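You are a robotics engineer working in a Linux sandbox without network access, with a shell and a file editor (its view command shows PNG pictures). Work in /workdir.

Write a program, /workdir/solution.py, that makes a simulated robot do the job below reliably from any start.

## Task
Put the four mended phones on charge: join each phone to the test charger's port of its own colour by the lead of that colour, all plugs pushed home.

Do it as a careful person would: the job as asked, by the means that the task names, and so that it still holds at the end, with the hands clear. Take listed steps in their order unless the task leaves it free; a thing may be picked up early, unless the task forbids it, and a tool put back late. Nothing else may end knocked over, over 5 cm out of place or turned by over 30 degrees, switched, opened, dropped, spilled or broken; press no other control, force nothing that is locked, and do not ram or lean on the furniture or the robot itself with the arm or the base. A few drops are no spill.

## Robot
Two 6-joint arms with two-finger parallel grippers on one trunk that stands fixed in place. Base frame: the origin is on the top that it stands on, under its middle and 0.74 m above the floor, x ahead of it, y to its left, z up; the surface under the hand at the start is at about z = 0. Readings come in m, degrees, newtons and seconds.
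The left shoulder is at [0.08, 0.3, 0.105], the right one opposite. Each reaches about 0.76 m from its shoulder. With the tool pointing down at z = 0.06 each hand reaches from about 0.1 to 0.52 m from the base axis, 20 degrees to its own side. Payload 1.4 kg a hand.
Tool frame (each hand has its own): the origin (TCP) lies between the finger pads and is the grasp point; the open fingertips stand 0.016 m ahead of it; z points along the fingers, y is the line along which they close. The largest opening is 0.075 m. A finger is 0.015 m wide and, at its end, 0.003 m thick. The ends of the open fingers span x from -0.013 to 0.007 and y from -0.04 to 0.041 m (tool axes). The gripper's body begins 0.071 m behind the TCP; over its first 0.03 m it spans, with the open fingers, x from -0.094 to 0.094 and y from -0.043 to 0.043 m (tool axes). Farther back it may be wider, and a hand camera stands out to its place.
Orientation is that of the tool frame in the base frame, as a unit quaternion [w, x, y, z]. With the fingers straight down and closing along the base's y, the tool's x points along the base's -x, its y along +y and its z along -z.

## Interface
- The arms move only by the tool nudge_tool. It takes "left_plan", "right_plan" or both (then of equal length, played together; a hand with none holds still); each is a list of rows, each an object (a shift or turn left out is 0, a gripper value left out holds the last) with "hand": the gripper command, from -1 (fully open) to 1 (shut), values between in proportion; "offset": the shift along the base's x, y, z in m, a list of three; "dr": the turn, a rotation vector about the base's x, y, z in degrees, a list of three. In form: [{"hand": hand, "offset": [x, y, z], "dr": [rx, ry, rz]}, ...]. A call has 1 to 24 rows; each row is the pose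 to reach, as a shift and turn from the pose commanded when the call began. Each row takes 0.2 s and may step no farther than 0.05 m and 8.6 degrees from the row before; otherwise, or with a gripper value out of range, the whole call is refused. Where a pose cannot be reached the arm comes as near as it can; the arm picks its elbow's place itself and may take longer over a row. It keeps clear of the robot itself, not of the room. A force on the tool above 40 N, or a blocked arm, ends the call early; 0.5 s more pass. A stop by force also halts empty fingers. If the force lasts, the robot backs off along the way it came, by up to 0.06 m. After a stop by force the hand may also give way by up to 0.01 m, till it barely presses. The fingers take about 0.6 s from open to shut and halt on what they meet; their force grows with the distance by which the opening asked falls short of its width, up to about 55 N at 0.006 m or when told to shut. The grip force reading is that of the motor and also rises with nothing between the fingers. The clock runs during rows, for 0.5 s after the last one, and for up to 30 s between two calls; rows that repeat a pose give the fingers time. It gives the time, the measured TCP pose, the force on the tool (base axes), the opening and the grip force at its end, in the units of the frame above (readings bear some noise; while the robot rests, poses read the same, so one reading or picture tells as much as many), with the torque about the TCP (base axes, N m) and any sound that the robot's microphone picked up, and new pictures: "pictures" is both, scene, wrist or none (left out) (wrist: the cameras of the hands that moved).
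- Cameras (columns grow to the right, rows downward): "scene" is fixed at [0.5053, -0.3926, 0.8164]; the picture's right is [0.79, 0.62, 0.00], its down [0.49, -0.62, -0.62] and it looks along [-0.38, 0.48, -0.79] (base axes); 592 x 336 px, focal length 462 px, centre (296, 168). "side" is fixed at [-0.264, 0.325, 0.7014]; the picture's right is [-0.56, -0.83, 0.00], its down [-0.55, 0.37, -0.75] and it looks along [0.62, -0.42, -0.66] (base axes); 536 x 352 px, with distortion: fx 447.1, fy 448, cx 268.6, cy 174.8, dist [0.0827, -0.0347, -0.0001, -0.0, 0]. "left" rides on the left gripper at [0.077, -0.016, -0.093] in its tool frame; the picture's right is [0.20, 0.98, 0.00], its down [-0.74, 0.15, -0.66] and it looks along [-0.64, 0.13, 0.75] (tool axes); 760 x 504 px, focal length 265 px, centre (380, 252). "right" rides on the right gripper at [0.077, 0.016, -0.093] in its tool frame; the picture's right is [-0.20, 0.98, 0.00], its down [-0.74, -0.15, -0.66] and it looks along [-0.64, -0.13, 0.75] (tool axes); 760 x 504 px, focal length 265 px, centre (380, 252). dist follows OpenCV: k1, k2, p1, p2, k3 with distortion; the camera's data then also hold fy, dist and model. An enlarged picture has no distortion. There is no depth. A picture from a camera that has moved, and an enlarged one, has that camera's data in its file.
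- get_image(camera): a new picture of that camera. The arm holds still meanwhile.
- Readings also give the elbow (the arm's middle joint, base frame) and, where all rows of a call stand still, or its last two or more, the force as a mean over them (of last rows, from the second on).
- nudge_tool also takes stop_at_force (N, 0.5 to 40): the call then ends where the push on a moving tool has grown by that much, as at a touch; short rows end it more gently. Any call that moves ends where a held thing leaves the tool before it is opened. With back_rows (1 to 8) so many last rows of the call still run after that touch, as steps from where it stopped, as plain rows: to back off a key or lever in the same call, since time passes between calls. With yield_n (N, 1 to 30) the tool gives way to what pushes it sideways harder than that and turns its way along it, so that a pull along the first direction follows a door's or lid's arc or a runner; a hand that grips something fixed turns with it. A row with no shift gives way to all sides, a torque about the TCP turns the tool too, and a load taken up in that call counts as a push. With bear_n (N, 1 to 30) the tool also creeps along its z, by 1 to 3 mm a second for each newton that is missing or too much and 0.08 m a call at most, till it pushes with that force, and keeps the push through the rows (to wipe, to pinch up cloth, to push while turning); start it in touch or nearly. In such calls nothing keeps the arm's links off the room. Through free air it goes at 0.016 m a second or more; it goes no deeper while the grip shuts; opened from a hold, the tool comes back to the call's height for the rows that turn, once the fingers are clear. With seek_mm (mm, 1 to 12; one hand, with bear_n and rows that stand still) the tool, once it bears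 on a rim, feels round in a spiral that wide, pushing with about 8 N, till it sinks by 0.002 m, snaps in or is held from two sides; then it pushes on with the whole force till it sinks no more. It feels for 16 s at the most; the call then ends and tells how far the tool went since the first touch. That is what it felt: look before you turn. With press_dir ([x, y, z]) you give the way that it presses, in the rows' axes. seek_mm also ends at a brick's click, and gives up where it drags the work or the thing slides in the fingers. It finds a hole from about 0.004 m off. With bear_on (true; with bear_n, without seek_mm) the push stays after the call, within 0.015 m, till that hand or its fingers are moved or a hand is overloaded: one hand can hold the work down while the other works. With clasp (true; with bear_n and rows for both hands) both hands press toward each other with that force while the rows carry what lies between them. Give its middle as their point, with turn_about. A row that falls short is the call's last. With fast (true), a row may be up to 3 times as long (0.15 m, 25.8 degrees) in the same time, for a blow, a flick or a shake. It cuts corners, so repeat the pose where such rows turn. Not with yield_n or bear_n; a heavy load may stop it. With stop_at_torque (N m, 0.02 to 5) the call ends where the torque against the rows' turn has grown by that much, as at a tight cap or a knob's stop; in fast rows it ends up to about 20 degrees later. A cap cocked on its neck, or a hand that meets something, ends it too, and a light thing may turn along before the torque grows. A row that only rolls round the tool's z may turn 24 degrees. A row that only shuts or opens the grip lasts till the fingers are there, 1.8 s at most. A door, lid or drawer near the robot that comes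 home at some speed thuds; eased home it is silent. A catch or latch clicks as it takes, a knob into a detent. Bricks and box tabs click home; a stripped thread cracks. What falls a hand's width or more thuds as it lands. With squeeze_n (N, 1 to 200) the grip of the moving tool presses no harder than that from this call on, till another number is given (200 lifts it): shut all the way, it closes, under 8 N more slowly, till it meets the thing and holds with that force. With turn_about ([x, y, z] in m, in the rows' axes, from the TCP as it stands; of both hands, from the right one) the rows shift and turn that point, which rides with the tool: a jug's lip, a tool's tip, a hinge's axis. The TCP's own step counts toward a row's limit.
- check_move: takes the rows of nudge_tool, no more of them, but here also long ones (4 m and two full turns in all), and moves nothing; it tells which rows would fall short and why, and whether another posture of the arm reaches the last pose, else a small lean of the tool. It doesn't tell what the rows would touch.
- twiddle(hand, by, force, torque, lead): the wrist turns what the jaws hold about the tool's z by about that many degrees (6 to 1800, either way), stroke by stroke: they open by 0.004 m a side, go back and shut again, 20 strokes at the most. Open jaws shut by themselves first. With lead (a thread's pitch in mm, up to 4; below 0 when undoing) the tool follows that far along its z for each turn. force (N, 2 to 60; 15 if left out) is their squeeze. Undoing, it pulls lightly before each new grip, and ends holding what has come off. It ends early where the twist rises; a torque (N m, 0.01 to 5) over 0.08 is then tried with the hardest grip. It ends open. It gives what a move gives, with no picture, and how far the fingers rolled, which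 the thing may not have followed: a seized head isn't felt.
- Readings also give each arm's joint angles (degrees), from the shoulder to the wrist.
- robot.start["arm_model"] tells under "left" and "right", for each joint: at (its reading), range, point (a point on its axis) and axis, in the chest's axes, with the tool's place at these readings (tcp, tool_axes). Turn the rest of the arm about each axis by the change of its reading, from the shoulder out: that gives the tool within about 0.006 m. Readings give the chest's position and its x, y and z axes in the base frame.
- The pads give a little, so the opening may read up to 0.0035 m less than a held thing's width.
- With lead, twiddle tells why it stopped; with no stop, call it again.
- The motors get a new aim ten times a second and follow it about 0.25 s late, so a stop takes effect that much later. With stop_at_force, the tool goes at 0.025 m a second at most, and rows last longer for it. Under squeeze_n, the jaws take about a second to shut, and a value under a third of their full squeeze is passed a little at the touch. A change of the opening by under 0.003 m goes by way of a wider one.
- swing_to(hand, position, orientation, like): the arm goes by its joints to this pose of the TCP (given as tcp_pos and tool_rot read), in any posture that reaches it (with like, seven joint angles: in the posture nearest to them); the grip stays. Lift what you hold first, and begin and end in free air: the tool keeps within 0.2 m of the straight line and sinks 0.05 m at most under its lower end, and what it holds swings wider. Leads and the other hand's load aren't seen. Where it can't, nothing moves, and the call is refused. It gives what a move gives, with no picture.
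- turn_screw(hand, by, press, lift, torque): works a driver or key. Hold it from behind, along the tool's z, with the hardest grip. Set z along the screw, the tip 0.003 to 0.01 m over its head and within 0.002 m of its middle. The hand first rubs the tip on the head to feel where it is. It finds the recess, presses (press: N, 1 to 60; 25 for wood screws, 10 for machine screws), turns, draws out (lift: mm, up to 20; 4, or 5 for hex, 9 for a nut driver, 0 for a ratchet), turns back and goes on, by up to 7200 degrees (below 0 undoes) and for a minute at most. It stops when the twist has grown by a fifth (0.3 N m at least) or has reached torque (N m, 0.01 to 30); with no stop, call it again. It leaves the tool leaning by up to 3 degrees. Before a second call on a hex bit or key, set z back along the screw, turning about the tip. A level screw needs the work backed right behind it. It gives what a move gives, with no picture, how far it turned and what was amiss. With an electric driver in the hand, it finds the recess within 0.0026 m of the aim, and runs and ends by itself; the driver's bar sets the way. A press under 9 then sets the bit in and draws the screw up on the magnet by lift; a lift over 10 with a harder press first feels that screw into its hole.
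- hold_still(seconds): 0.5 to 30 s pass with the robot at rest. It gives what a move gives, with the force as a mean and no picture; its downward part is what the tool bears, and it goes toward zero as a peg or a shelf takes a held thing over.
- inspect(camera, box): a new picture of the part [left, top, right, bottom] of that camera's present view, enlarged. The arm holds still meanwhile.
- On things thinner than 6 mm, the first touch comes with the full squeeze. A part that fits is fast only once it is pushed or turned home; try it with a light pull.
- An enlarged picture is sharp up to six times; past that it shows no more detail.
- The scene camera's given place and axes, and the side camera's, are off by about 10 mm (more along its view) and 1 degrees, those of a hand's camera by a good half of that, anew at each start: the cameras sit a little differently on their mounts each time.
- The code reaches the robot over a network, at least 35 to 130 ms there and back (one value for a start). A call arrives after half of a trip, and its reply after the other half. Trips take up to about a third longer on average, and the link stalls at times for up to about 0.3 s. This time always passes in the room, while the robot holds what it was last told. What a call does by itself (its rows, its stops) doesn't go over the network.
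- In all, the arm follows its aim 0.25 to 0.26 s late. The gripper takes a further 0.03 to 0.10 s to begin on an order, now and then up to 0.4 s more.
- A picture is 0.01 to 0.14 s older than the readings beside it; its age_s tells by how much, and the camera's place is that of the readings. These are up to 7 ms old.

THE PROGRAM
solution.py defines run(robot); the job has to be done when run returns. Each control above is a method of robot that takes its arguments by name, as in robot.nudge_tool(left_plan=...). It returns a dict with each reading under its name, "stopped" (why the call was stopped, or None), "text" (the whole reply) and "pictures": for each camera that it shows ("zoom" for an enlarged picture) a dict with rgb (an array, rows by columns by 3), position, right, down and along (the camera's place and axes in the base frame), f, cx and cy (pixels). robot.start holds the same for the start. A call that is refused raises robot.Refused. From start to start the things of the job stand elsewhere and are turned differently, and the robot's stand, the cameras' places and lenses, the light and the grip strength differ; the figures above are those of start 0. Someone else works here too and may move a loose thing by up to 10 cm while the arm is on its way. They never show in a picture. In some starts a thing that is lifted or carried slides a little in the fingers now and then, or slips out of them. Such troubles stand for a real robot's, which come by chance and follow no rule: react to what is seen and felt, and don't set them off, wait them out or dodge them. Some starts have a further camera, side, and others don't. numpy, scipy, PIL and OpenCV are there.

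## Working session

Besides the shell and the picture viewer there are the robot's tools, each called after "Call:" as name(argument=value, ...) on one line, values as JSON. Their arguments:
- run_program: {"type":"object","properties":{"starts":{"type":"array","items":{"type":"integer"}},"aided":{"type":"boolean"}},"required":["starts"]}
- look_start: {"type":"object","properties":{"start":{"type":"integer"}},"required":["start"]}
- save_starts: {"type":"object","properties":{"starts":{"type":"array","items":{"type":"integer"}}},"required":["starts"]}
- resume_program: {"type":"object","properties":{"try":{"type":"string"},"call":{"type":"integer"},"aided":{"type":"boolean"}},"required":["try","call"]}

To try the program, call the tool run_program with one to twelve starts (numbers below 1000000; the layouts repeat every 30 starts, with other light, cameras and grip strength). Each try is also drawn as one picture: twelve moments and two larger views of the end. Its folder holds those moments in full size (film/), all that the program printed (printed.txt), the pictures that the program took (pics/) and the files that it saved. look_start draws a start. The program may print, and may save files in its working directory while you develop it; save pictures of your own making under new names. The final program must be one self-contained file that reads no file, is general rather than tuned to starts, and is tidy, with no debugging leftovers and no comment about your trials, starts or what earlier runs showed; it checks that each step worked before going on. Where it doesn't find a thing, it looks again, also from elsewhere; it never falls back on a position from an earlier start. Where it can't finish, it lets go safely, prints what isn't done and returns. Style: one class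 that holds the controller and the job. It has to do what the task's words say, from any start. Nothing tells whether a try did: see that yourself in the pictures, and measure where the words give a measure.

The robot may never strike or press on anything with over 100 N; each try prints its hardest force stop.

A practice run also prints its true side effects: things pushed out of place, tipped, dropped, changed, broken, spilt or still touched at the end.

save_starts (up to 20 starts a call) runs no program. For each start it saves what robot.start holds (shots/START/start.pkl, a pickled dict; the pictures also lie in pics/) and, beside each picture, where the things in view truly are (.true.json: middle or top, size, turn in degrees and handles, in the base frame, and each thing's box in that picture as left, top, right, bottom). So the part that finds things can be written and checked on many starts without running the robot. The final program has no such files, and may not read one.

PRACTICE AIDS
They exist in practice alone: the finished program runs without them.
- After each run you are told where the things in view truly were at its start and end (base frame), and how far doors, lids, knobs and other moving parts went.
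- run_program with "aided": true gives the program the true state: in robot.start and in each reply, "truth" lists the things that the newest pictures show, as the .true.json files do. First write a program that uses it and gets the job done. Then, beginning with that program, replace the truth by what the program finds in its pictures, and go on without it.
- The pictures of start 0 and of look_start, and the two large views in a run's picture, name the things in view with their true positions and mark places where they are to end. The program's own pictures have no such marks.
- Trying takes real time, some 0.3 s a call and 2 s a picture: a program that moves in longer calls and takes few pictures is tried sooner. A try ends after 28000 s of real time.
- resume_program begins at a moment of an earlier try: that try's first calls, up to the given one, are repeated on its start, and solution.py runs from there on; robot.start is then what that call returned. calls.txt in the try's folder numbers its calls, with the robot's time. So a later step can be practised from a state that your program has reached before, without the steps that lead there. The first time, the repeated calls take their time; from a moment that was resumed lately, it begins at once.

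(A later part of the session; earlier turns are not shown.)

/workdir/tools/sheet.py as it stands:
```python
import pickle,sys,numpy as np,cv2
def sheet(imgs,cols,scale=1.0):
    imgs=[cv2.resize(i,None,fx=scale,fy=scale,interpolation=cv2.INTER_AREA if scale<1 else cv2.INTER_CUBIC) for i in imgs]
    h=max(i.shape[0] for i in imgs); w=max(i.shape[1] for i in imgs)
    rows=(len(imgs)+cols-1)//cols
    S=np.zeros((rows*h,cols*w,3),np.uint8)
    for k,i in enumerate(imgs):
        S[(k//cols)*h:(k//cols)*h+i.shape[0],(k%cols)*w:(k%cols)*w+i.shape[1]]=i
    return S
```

View /workdir/scratch/a.png

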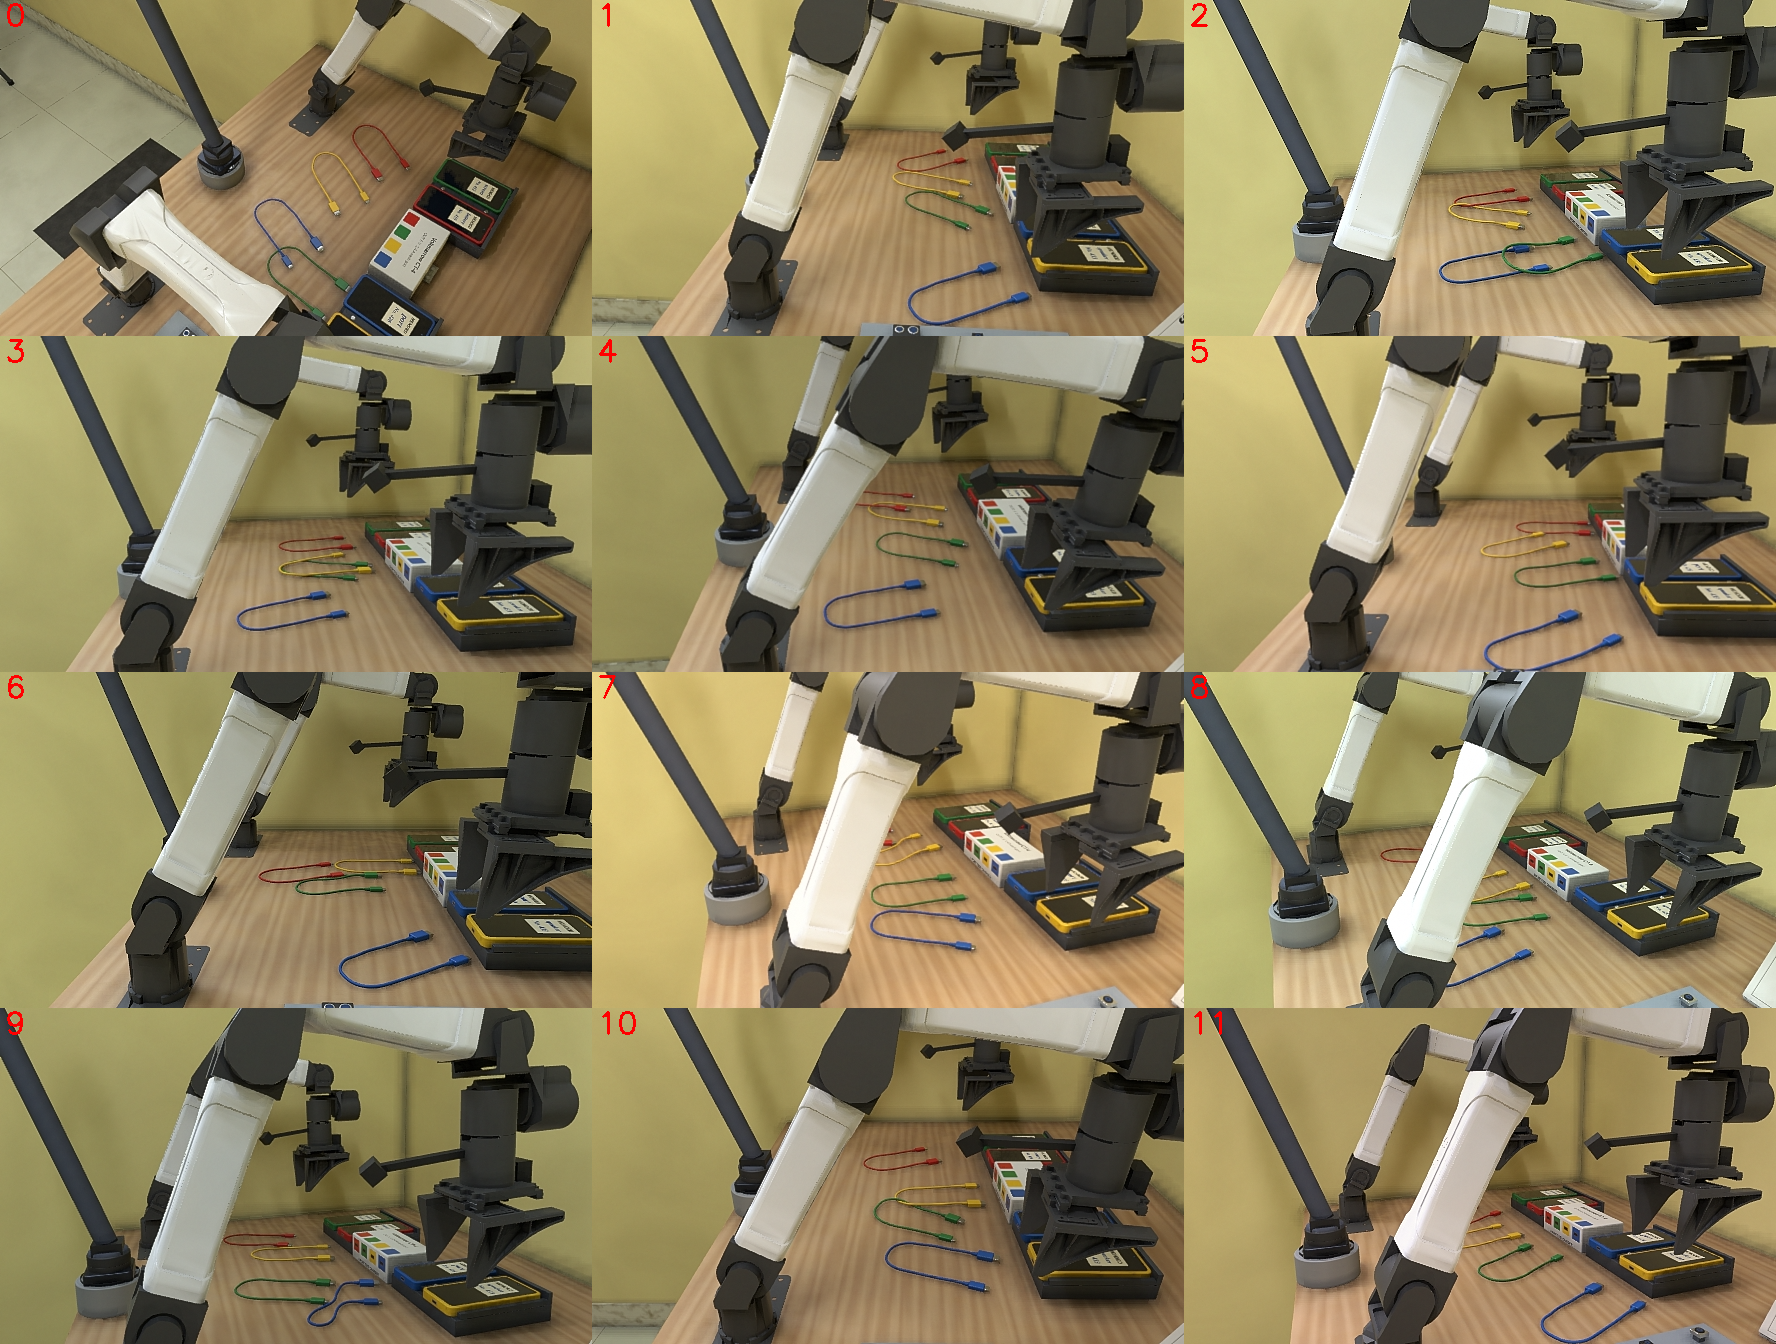

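```bash
cd /workdir; python3 - <<'E'
import json,glob,collections
c=collections.Counter(); keys=collections.Counter()
for f in glob.glob('shots/*/pics/*.true.json'):
    for t in json.load(open(f))['things']:
        c[t['name']]+=1
        for k in t: keys[k]+=1
print(c); print(keys)
E
cat > solution.py <<'E'
import numpy as np, pickle
from scipy.spatial.transform import Rotation as Rot
def q2R(q): return Rot.from_quat([q[1],q[2],q[3],q[0]])
DOWN=Rot.from_matrix(np.diag([-1.,1,-1]))
def run(robot):
    s=robot.start
    cmd={h:[np.array(s[h+'_tcp_pos']),q2R(s[h+'_tool_rot'])] for h in('left','right')}
    log=[]
    def go(h,p,R=DOWN,hand=None,pics=None):
        p0,R0=cmd[h]; p=np.array(p)
        rv=(R*R0.inv()).as_rotvec(degrees=True)
        n=int(max(1,np.ceil(np.linalg.norm(p-p0)/0.03),np.ceil(np.linalg.norm(rv)/7)))
        rows=[{'offset':list((p-p0)*(i+1)/n),'dr':list(rv*(i+1)/n)} for i in range(n)]
        if hand is not None:
            for r in rows: r['hand']=hand
        rows+= [rows[-1]]*2
        kw={h+'_plan':rows}
        if pics: kw['pictures']=pics
        r=robot.nudge_tool(**kw)
        cmd[h]=[p,R]
        print(h,'cmd',p,'got',r[h+'_tcp_pos'],(q2R(r[h+'_tool_rot'])*R.inv()).as_rotvec(degrees=True).round(2),r[h+'_ft_force'],r['stopped'],r['clock'])
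        log.append(r)
        return r
    r=go('left',[0.3,0.2,0.2],pics='wrist')
    print(r['text']); print(r.keys())
    r=go('left',[0.33,0.06,0.07],pics='wrist')
    z=robot.inspect(camera='left',box=[250,100,510,272]); log.append(z)
    print(z['text']); print({k:v for k,v in z['pictures']['zoom'].items() if k!='rgb'}, z['pictures']['zoom']['rgb'].shape)
    r=go('left',[0.36,0.19,0.05],hand=0.6,pics='wrist')
    z=robot.inspect(camera='left',box=[300,130,460,236]); log.append(z)
    z=robot.inspect(camera='left',box=[330,150,430,250]); log.append(z)
    print({k:v for k,v in z['pictures']['zoom'].items() if k!='rgb'}, z['pictures']['zoom']['rgb'].shape)
    r=go('left',[0.28,0.2,0.06],hand=-1,pics='both')
    r=go('left',[0.25,0.25,0.25],hand=1,pics='wrist')
    r=go('right',[0.3,-0.1,0.2],pics='wrist')
    r=go('right',[0.3,-0.1,0.15],Rot.from_euler('y',30,degrees=True)*DOWN,pics='wrist')
    r=go('right',[0.35,-0.0,0.1],Rot.from_euler('y',-30,degrees=True)*DOWN,pics='both')
    pickle.dump(log,open('log.pkl','wb'))
E
```

```text
Counter({'green lead': 120, 'wide green plug': 120, 'narrow green plug': 120, 'red lead': 120, 'wide red plug': 120, 'narrow red plug': 120, 'blue lead': 120, 'wide blue plug': 120, 'narrow blue plug': 120, 'yellow lead': 120, 'wide yellow plug': 120, 'narrow yellow plug': 120, 'large camera': 120, 'green phone': 116, 'logic board': 112, 'small camera': 100, 'red phone': 20, 'yellow phone': 8, 'selfie camera': 4})
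Counter({'name': 1920, 'centre': 1920, 'size': 1440, 'yaw': 1440, 'tilt': 1440, 'foot_top_z': 1440, 'box': 1143, 'corners': 480, 'top_z': 480})
```

Call:
run_program(starts=[0], aided=true)

```text
start 0: the program ran to its end; ended at 15 s after 11 calls; force stops 0; side effects: none; picture: runs/004_start0/film.png
truly, at the start (base frame, m): green lead middle [0.271, -0.092, 0.002]; wide green plug middle [0.36, -0.061, 0.004], turned -93.0 degrees; narrow green plug middle [0.356, -0.133, 0.004], turned -93.0 degrees; red lead middle [0.219, 0.275, 0.002]; wide red plug middle [0.277, 0.201, 0.004], turned -119.0 degrees; narrow red plug middle [0.312, 0.264, 0.004], turned -119.0 degrees; blue lead middle [0.177, -0.024, 0.003]; wide blue plug middle [0.271, -0.019, 0.004], turned -110.0 degrees; narrow blue plug middle [0.248, -0.085, 0.004], turned -109.0 degrees; yellow lead middle [0.194, 0.145, 0.002]; wide yellow plug middle [0.252, 0.071, 0.004], turned -120.0 degrees; narrow yellow plug middle [0.287, 0.134, 0.004], turned -120.0 degrees; green phone middle [0.459, 0.275, 0.031], turned -90.0 degrees; large camera middle [0.365, -0.309, 0.016], turned -86.0 degrees; logic board middle [0.365, -0.365, 0.015], turned -86.0 degrees; red phone middle [0.459, 0.187, 0.031], turned -90.0 degrees
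truly, at the end (base frame, m): green lead middle [0.271, -0.092, 0.002]; wide green plug middle [0.36, -0.061, 0.004], turned -93.0 degrees; narrow green plug middle [0.356, -0.133, 0.004], turned -93.0 degrees; red lead middle [0.215, 0.276, 0.002]; wide red plug middle [0.277, 0.201, 0.004], turned -119.0 degrees; narrow red plug middle [0.305, 0.269, 0.004], turned -119.0 degrees; blue lead middle [0.177, -0.024, 0.003]; wide blue plug middle [0.271, -0.019, 0.004], turned -110.0 degrees; narrow blue plug middle [0.248, -0.085, 0.004], turned -109.0 degrees; yellow lead middle [0.194, 0.145, 0.002]; wide yellow plug middle [0.252, 0.071, 0.004], turned -120.0 degrees; narrow yellow plug middle [0.287, 0.134, 0.004], turned -120.0 degrees; blue phone middle [0.459, -0.067, 0.031], turned -90.0 degrees; yellow phone middle [0.459, -0.155, 0.031], turned -90.0 degrees; green phone middle [0.459, 0.275, 0.031], turned -90.0 degrees; red phone middle [0.459, 0.187, 0.031], turned -90.0 degrees
51
left_grip_force: 0.0
left_joint angles: [12.6, 12.5, 0.0, 79.9, 87.1, 89.2, 11.9]
left_elbow: [0.1349, 0.2838, 0.3631]
left hand out of reach, approached as far as the arm can: row 5 (row 5: joint 4 at its end (1 is at the shoulder); short by 0.023 m and 0.0 degrees)
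right_tcp_pos: [0.3981, -0.294, 0.1249]
right_tool_rot: [-0.015, 0.005, 1.0, 0.006]
right_ft_force: [0.1, 0.2, 0.5]
right_ft_torque: [-0.02, -0.03, 0.0]
right_grip_width: 0.0753
right_grip_force: 0.1
right_joint angles: [0.5, 26.5, 0.0, 72.1, 83.0, 89.2, 1.0]
right_elbow: [0.1992, -0.2974, 0.342]
left joints allow a turn about the tool's z of: [140.0, -110.0]
chest position: [-0.0001, -0.0, 0.1049]
chest axes: [[1.0, 0.0, 0.0], [0.0, 1.0, 0.0], [0.0, 0.0, 1.0]]
dict_keys(['stopped', 'text', 'clock', 'left_tcp_pos', 'left_tool_rot', 'left_ft_force', 'left_ft_torque', 'left_grip_width', 'left_grip_force', 'left_joint angles', 'left_elbow', 'left hand out of reach, approached as far as the arm can', 'right_tcp_pos', 'right_tool_rot', 'right_ft_force', 'right_ft_torque', 'right_grip_width', 'right_grip_force', 'right_joint angles', 'right_elbow', "left joints allow a turn about the tool's z of", 'chest position', 'chest axes', 'truth', 'pictures'])
left cmd [0.33 0.06 0.07] got [0.3535, 0.0926, 0.045] [-0.23  1.03 -0.46] [-6.1, 4.3, -1.1] None 4.0
2.92 times; it has an f, cx and cy of its own
{'position': array([0.2778, 0.0774, 0.1406]), 'right': array([-1.967e-01,  9.805e-01, -4.000e-04]), 'down': array([0.7514, 0.1511, 0.6425]), 'along': array([ 0.63  ,  0.126 , -0.7663]), 'f': 775.1, 'cx': 380.0, 'cy': 444.9, 'age_s': 0.034} (504, 760, 3)
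left cmd [0.36 0.19 0.05] got [0.3686, 0.1781, 0.0397] [-9.41  5.28  0.69] [0.8, -10.3, 8.4] None 6.2
{'position': array([0.3005, 0.177 , 0.1419]), 'right': array([-0.222 ,  0.965 , -0.1401]), 'down': array([0.7915, 0.2622, 0.5521]), 'along': array([ 0.5695,  0.0116, -0.822 ]), 'f': 1336.4, 'cx': 380.0, 'cy': 514.1, 'age_s': 0.027} (504, 760, 3)
left cmd [0.28 0.2  0.06] got [0.3102, 0.2296, 0.0321] [-0.69  1.15  0.8 ] [5.1, -0.1, 0.4] None 8.0
left cmd [0.25 0.25 0.25] got [0.2872, 0.2644, 0.1722] [-0.57  0.57  0.8 ] [-0.9, -1.5, -3.1] None 9.8
right cmd [ 0.3 -0.1  0.2] got [0.3455, -0.1798, 0.1617] [1.15 0.46 1.26] [5.7, 2.0, 1.7] None 11.4
right cmd [ 0.3  -0.1   0.15] got [0.3453, -0.1798, 0.1618] [  1.13 -29.31   0.18] [5.5, 2.3, 3.0] None 12.2
right cmd [ 0.35 -0.    0.1 ] got [0.392, -0.0807, 0.1137] [  1.1  -27.8   -0.07] [3.2, 2.5, 1.8] None 15.0
```

```bash
cd /workdir; ls runs/004_start0 runs/004_start0/pics; cat runs/004_start0/calls.txt | cut -c1-200
```

```text
runs/004_start0:
calls.txt
film
film.png
log.pkl
pics
printed.txt
solution.py

runs/004_start0/pics:
000_left.json
000_left.png
000_right.json
000_right.png
000_scene.json
000_scene.png
000_side.json
000_side.png
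001_left.json
001_left.png
002_left.json
002_left.png
003_zoom.json
003_zoom.png
004_left.json
004_left.png
006_zoom.json
006_zoom.png
007_zoom.json
007_zoom.png
008_left.json
008_left.png
008_scene.json
008_scene.png
009_left.json
009_left.png
010_right.json
010_right.png
011_right.json
011_right.png
012_right.json
012_right.png
012_scene.json
012_scene.png
1 1.6 s nudge_tool
2 4.0 s nudge_tool
3 4.1 s inspect
4 6.2 s nudge_tool
5 6.3 s inspect
6 6.4 s inspect
7 8.0 s nudge_tool
8 9.8 s nudge_tool
9 11.4 s nudge_tool
10 12.2 s nudge_tool
11 15.0 s nudge_tool
```

View /workdir/runs/004_start0/film.png

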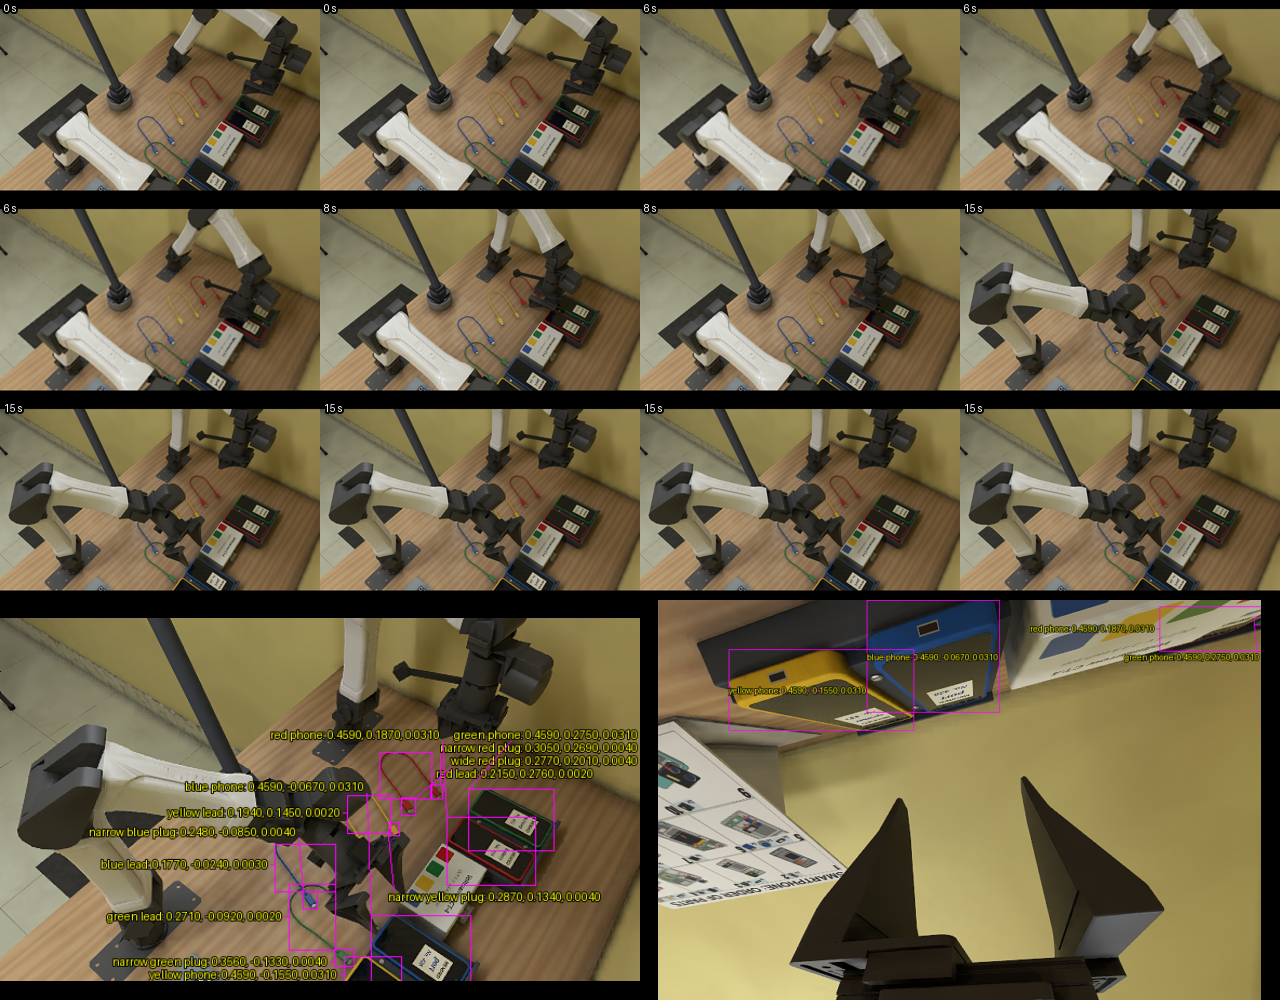

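```bash
cd /workdir; python3 - <<'E'
import sys; sys.path.insert(0,'tools')
from sheet import *
d='runs/004_start0/pics/'
ims=[cv2.imread(d+n+'.png') for n in ['002_left','003_zoom','004_left','006_zoom','008_left','009_left']]
cv2.imwrite('scratch/a.png',sheet(ims,2))
ims=[cv2.imread(d+n+'.png') for n in ['001_left','010_right','011_right','007_zoom']]
cv2.imwrite('scratch/b.png',sheet(ims,2))
E
```

```text
(no output)
```

View /workdir/scratch/a.png

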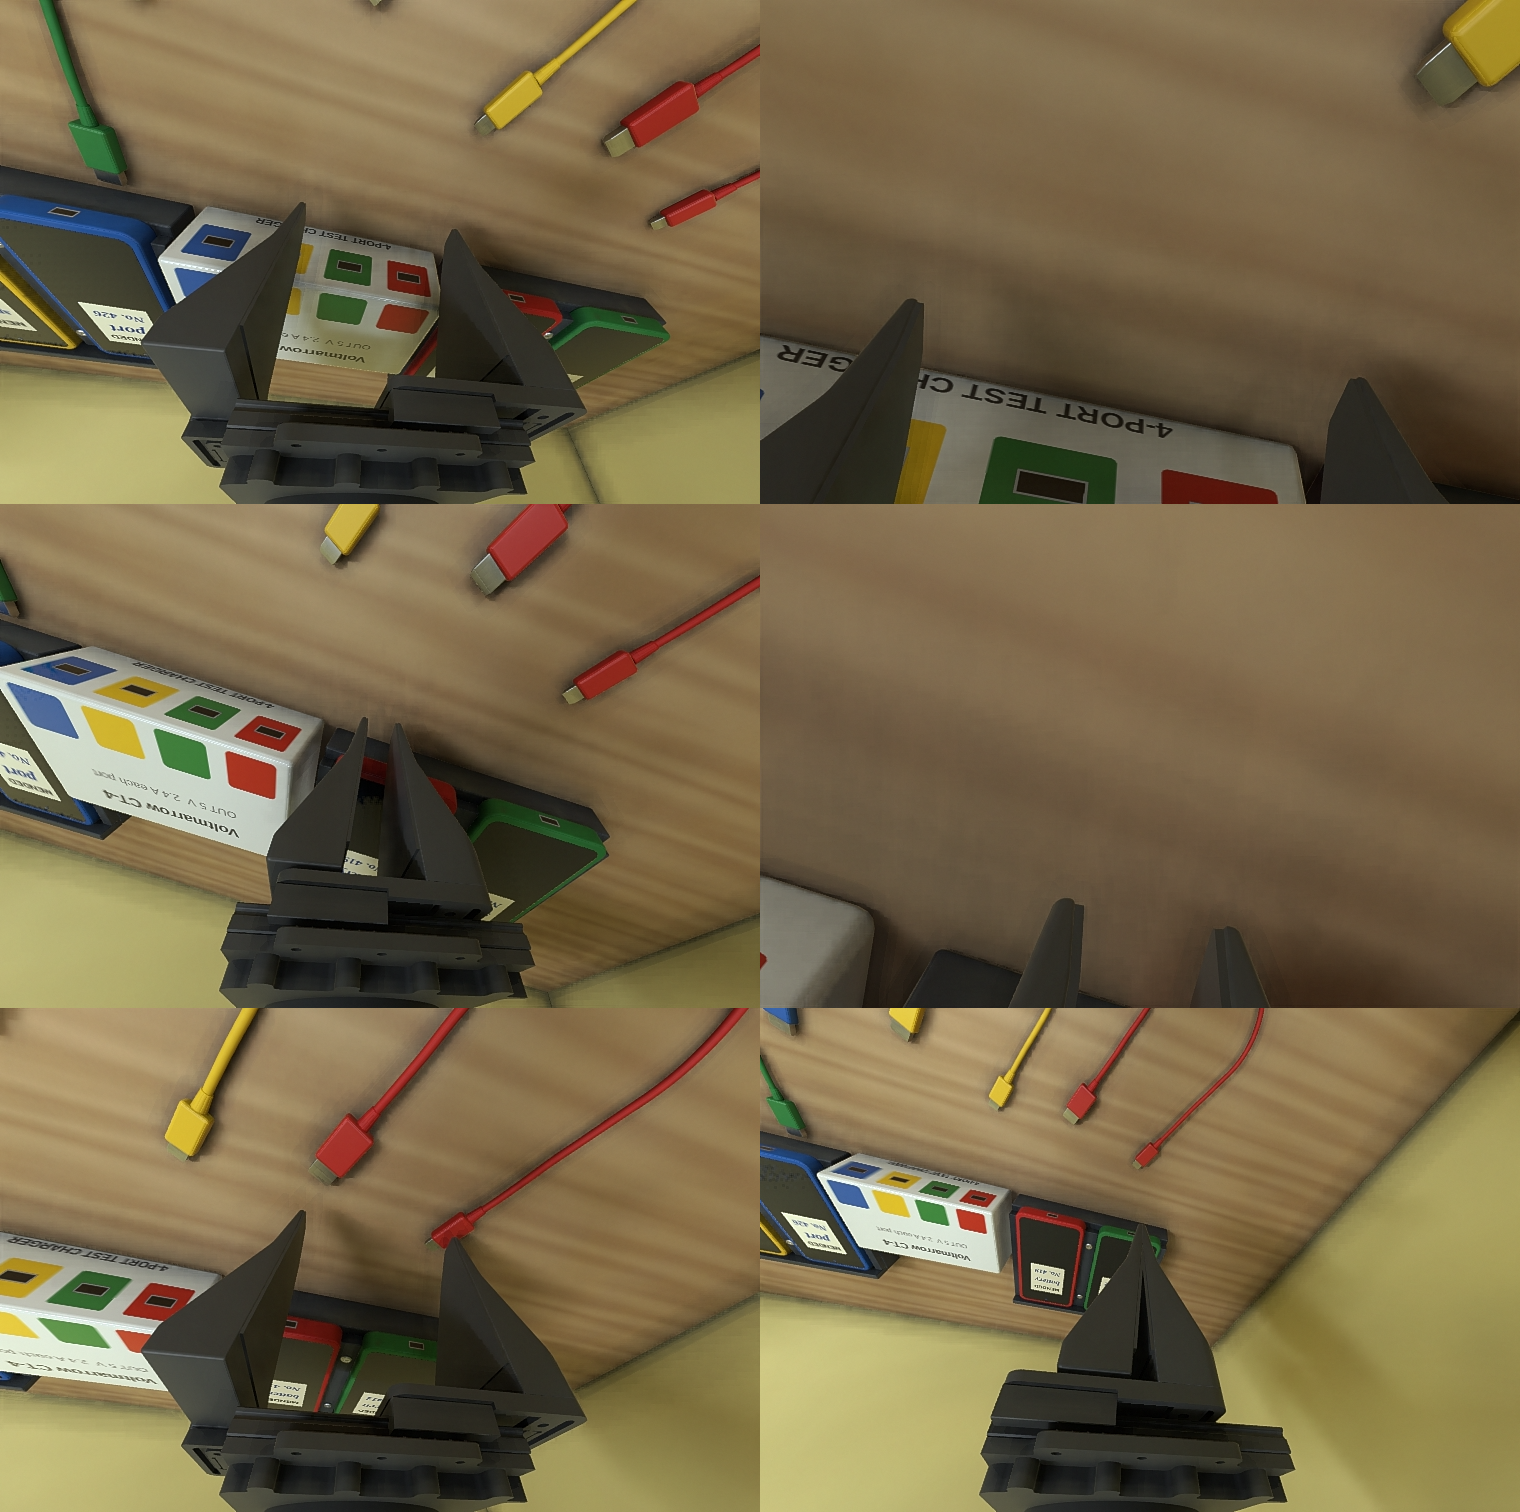

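View /workdir/scratch/b.png

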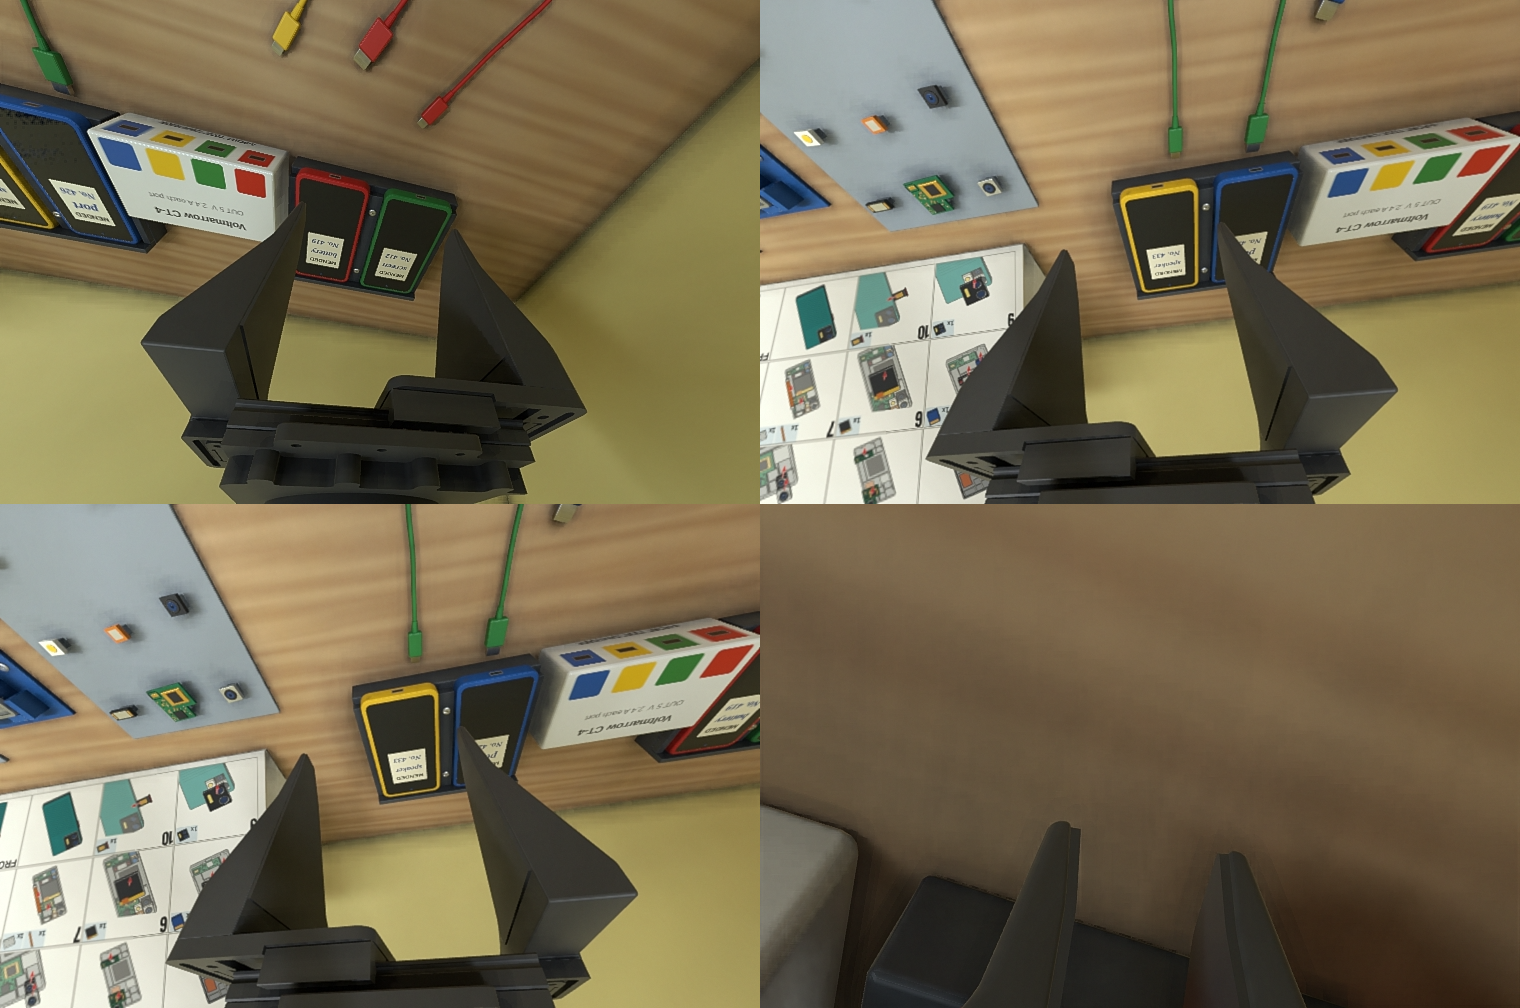

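```bash
cd /workdir; cat > tools/plib.py <<'E'
import numpy as np, pickle, cv2
from scipy.spatial.transform import Rotation as Rot
np.set_printoptions(precision=4,suppress=True,linewidth=160)
def q2R(q): return Rot.from_quat([q[1],q[2],q[3],q[0]])
DOWN=Rot.from_matrix(np.diag([-1.,1,-1]))
def ori(yaw=0,tilt=0): return Rot.from_euler('z',yaw,degrees=True)*Rot.from_euler('y',-tilt,degrees=True)*DOWN
class P:
    def __init__(s,robot):
        s.r=robot; s.last=robot.start; s.log=[]
    def pose(s,h): return np.array(s.last[h+'_tcp_pos']),q2R(s.last[h+'_tool_rot'])
    def rec(s,r,tag=''):
        if 'left_tcp_pos' in r: s.last=r
        r=dict(r); r['tag']=tag; r['state']={k:v for k,v in s.last.items() if k.startswith(('left_','right_'))}
        s.log.append(r); return r
    def rel(s,h,d,rv=(0,0,0),hand=None,step=0.03,hold=1,tag='',**kw):
        d=np.array(d,float); rv=np.array(rv,float)
        n=int(max(1,np.ceil(np.linalg.norm(d)/step),np.ceil(np.linalg.norm(rv)/7)))
        n=min(n,24-hold)
        rows=[{'offset':list(d*(i+1)/n),'dr':list(rv*(i+1)/n)} for i in range(n)]
        if hand is not None:
            for r in rows: r['hand']=hand
        rows+=[rows[-1]]*hold
        r=s.r.nudge_tool(**{h+'_plan':rows},**kw)
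        for k in r:
            if 'reach' in k or 'sound' in k: print('   !',k,r[k])
        if r['stopped']: print('   stopped',r['stopped'])
        return s.rec(r,tag)
    def go(s,h,p,R=DOWN,it=1,**kw):
        for i in range(it):
            p0,R0=s.pose(h)
            r=s.rel(h,np.array(p)-p0,(R*R0.inv()).as_rotvec(degrees=True),**kw)
        p1,R1=s.pose(h)
        print(h,'go',np.array(p),'err mm',((p1-p)*1e3).round(1),(R1*R.inv()).as_rotvec(degrees=True).round(2),r[h+'_ft_force'],r['clock'])
        return r
    def img(s,c,tag=''): return s.rec(s.r.get_image(camera=c),tag)
    def zoom(s,c,u,v,k=6,tag=''):
        w,h=760/k,504/k
        u=min(max(u,w/2),760-w/2); v=min(max(v,h/2),504-h/2)
        return s.rec(s.r.inspect(camera=c,box=[int(round(u-w/2)),int(round(v-h/2)),int(round(u+w/2)),int(round(v+h/2))]),tag)
    def cam(s,h):
        p,R=s.pose(h); sg=1 if h=='left' else -1
        C=np.array([[.2*sg,.98,0],[-.74,.15*sg,-.66],[-.64,.13*sg,.75]]).T
        return p+R.apply([.077,-.016*sg,-.093]),R.as_matrix()@C
    def proj(s,h,X):
        c,M=s.cam(h); x=M.T@(np.array(X)-c); return 380+265.2*x[0]/x[2],252+265.2*x[1]/x[2]
    def save(s): pickle.dump(s.log,open('log.pkl','wb'))
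E
cat > scratch/p2.py <<'E'
def run(robot):
    p=P(robot); h='left'
    p.go(h,[0.33,0.2,0.11])
    p.go(h,[0.34,0.08,0.07],it=2)
    # fine steps
    for ax in range(3):
        for sg in (1,-1):
            out=[]
            p0,R0=p.pose(h)
            for i in range(10):
                d=np.zeros(3); d[ax]=0.001*sg
                r=p.rel(h,d,hold=0)
                p1,R1=p.pose(h)
                print(ax,sg,i,((p1-p0)*1e3).round(1),(R1*R0.inv()).as_rotvec(degrees=True).round(2),r[h+'_ft_force'],r[h+'_joint angles'])
    p.go(h,[0.33,0.06,0.06],it=2)
    p.img(h,'ch')
    for y in (0.114,0.078,0.042):
        p.zoom(h,*p.proj(h,[0.385,y,0.03]),k=4)
    p.go(h,[0.32,0.10,0.06],ori(0,25),it=2)
    p.img(h,'ch')
    p.zoom(h,*p.proj(h,[0.385,0.1,0.03]),k=4)
    p.go(h,[0.34,0.2,0.05],ori(0,25),it=2)
    p.img(h,'ph')
    p.zoom(h,*p.proj(h,[0.385,0.187,0.03]),k=4)
    p.go(h,[0.3,0.2,0.06],ori(-29,0))
    p.go(h,[0.277,0.201,0.045],ori(-29,0),it=2)
    p.img(h,'plug')
    p.zoom(h,*p.proj(h,[0.277,0.201,0.004]),k=5)
    p.go(h,[0.312,0.264,0.045],ori(-29,0),it=2)
    p.img(h,'plug')
    p.zoom(h,*p.proj(h,[0.312,0.264,0.004]),k=5)
    p.go(h,[0.312,0.264,0.05],ori(50,20),it=2)
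    p.img(h,'plug')
    p.zoom(h,*p.proj(h,[0.312,0.264,0.004]),k=5)
    p.zoom(h,*p.proj(h,[0.277,0.201,0.004]),k=5)
    p.save()
E
cat tools/plib.py scratch/p2.py > solution.py
```

```text
(no output)
```

Call:
run_program(starts=[0], aided=true)

```text
start 0: the program ran to its end; ended at 72 s after 91 calls; force stops 0; side effects: none; picture: runs/005_start0/film.png
truly, at the start (base frame, m): green lead middle [0.271, -0.092, 0.002]; wide green plug middle [0.36, -0.061, 0.004], turned -93.0 degrees; narrow green plug middle [0.356, -0.133, 0.004], turned -93.0 degrees; red lead middle [0.219, 0.275, 0.002]; wide red plug middle [0.277, 0.201, 0.004], turned -119.0 degrees; narrow red plug middle [0.312, 0.264, 0.004], turned -119.0 degrees; blue lead middle [0.177, -0.024, 0.003]; wide blue plug middle [0.271, -0.019, 0.004], turned -110.0 degrees; narrow blue plug middle [0.248, -0.085, 0.004], turned -109.0 degrees; yellow lead middle [0.194, 0.145, 0.002]; wide yellow plug middle [0.252, 0.071, 0.004], turned -120.0 degrees; narrow yellow plug middle [0.287, 0.134, 0.004], turned -120.0 degrees; green phone middle [0.459, 0.275, 0.031], turned -90.0 degrees; large camera middle [0.365, -0.309, 0.016], turned -86.0 degrees; logic board middle [0.365, -0.365, 0.015], turned -86.0 degrees; red phone middle [0.459, 0.187, 0.031], turned -90.0 degrees
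truly, at the end (base frame, m): green lead middle [0.271, -0.092, 0.002]; wide green plug middle [0.36, -0.061, 0.004], turned -93.0 degrees; narrow green plug middle [0.356, -0.133, 0.004], turned -93.0 degrees; red lead middle [0.219, 0.275, 0.002]; wide red plug middle [0.277, 0.201, 0.004], turned -119.0 degrees; narrow red plug middle [0.312, 0.264, 0.004], turned -119.0 degrees; blue lead middle [0.177, -0.024, 0.003]; wide blue plug middle [0.271, -0.019, 0.004], turned -110.0 degrees; narrow blue plug middle [0.248, -0.085, 0.004], turned -109.0 degrees; yellow lead middle [0.194, 0.145, 0.002]; wide yellow plug middle [0.252, 0.071, 0.004], turned -120.0 degrees; narrow yellow plug middle [0.287, 0.134, 0.004], turned -120.0 degrees; large camera middle [0.365, -0.309, 0.016], turned -86.0 degrees; logic board middle [0.365, -0.365, 0.015], turned -86.0 degrees; green phone middle [0.459, 0.275, 0.031], turned -90.0 degrees; small camera middle [0.289, -0.309, 0.016], turned -90.0 degrees
0.5, 34.7]
2 1 2 [-0.1 -0.3  0.4] [-0.11 -0.    0.  ] [-0.7, 2.3, -3.3] [33.8, 28.6, 0.0, 83.2, 68.8, 90.5, 34.7]
2 1 3 [ 0.  -0.5  0.7] [-0.11 -0.    0.  ] [-1.9, 3.0, -2.6] [33.8, 28.6, 0.0, 83.2, 68.9, 90.5, 34.7]
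2 1 4 [ 1.1 -1.9  2.8] [-0.23 -0.34 -0.12] [-2.0, 2.9, -3.5] [33.9, 28.6, 0.0, 82.6, 69.0, 90.5, 34.7]
2 1 5 [ 0.7 -1.9  4.5] [-0.23 -0.23 -0.23] [-2.6, 2.7, -3.3] [33.9, 28.6, 0.0, 82.2, 69.5, 90.5, 34.7]
2 1 6 [ 0.8 -1.9  5.8] [-0.23 -0.23 -0.23] [-2.0, 2.9, -3.2] [33.9, 28.6, 0.0, 82.0, 69.8, 90.5, 34.7]
2 1 7 [ 0.9 -2.   6.6] [-0.23 -0.23 -0.23] [-1.9, 3.3, -2.4] [33.9, 28.6, 0.0, 81.8, 70.0, 90.5, 34.7]
2 1 8 [ 1.2 -2.1  7.8] [-0.23 -0.23 -0.23] [-2.0, 2.8, -3.3] [33.9, 28.6, 0.0, 81.5, 70.3, 90.5, 34.7]
2 1 9 [ 1.2 -2.1  8.1] [-0.23 -0.23 -0.23] [-1.8, 2.2, -3.5] [33.9, 28.6, 0.0, 81.4, 70.4, 90.5, 34.7]
2 -1 0 [0.  0.  0.1] [0. 0. 0.] [-2.2, 2.4, -3.3] [33.9, 28.6, 0.0, 81.4, 70.4, 90.5, 34.7]
2 -1 1 [ 0.1 -0.3  0.2] [ 0.   -0.11 -0.  ] [-2.1, 1.1, -2.9] [33.9, 28.5, 0.0, 81.4, 70.3, 90.5, 34.7]
2 -1 2 [ 0.2 -0.4  0.2] [ 0.   -0.11 -0.  ] [-0.1, 1.2, -0.8] [33.9, 28.5, 0.0, 81.4, 70.3, 90.5, 34.7]
2 -1 3 [ 0.2 -0.4  0.2] [ 0.   -0.11 -0.  ] [0.2, -0.3, -0.8] [33.9, 28.5, 0.0, 81.4, 70.3, 90.5, 34.7]
2 -1 4 [ 0.2 -0.5  0.2] [ 0.   -0.11 -0.  ] [0.9, 1.5, 0.6] [33.9, 28.5, 0.0, 81.4, 70.3, 90.5, 34.7]
2 -1 5 [-0.1 -0.7  0.1] [ 0.   -0.11 -0.  ] [1.6, -0.2, 0.1] [34.0, 28.5, 0.0, 81.4, 70.3, 90.5, 34.7]
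2 -1 6 [ 0.1 -0.8  0. ] [-0.11 -0.23 -0.  ] [1.4, -0.4, 0.6] [34.0, 28.5, 0.0, 81.4, 70.2, 90.5, 34.7]
2 -1 7 [ 0.6 -1.1  0. ] [-0.23 -0.23 -0.  ] [1.7, -0.9, 0.6] [34.0, 28.5, 0.0, 81.4, 70.0, 90.5, 34.7]
2 -1 8 [ 1.6 -1.9 -0.2] [-0.23 -0.46 -0.  ] [2.6, -1.1, 2.3] [34.0, 28.5, 0.0, 81.5, 69.8, 90.5, 34.7]
2 -1 9 [ 2.2 -2.2 -0.3] [-0.34 -0.69 -0.  ] [3.8, -1.8, 2.0] [34.0, 28.5, 0.0, 81.5, 69.5, 90.5, 34.7]
left go [0.33 0.06 0.06] err mm [ 0.7  0.2 -0.7] [ 0.23 -0.46 -0.11] [2.0, -1.8, 1.5] 54.7
left go [0.32 0.1  0.06] err mm [ 1.7 -0.1 -0.8] [-0.05 -0.07  0.22] [4.9, -4.5, 1.0] 57.7
left go [0.34 0.2  0.05] err mm [ 0.  -1.   3.3] [-0.21 -0.54 -0.63] [1.4, -2.4, 1.7] 60.5
left go [0.3  0.2  0.06] err mm [-2.1  5.8 -6.1] [-0.03 -0.58  0.87] [-5.7, 3.0, -1.7] 62.7
left go [0.277 0.201 0.045] err mm [0.4 0.  1.5] [-0.14 -0.08  0.04] [6.6, -1.2, 1.4] 64.7
left go [0.312 0.264 0.045] err mm [ 1.  -1.6  0. ] [-0.28 -0.16 -0.43] [-5.4, 0.7, -1.8] 67.3
left go [0.312 0.264 0.05 ] err mm [ 3.9 -0.8  1. ] [-0.26 -0.9   0.64] [5.3, 0.4, 1.4] 71.8
```

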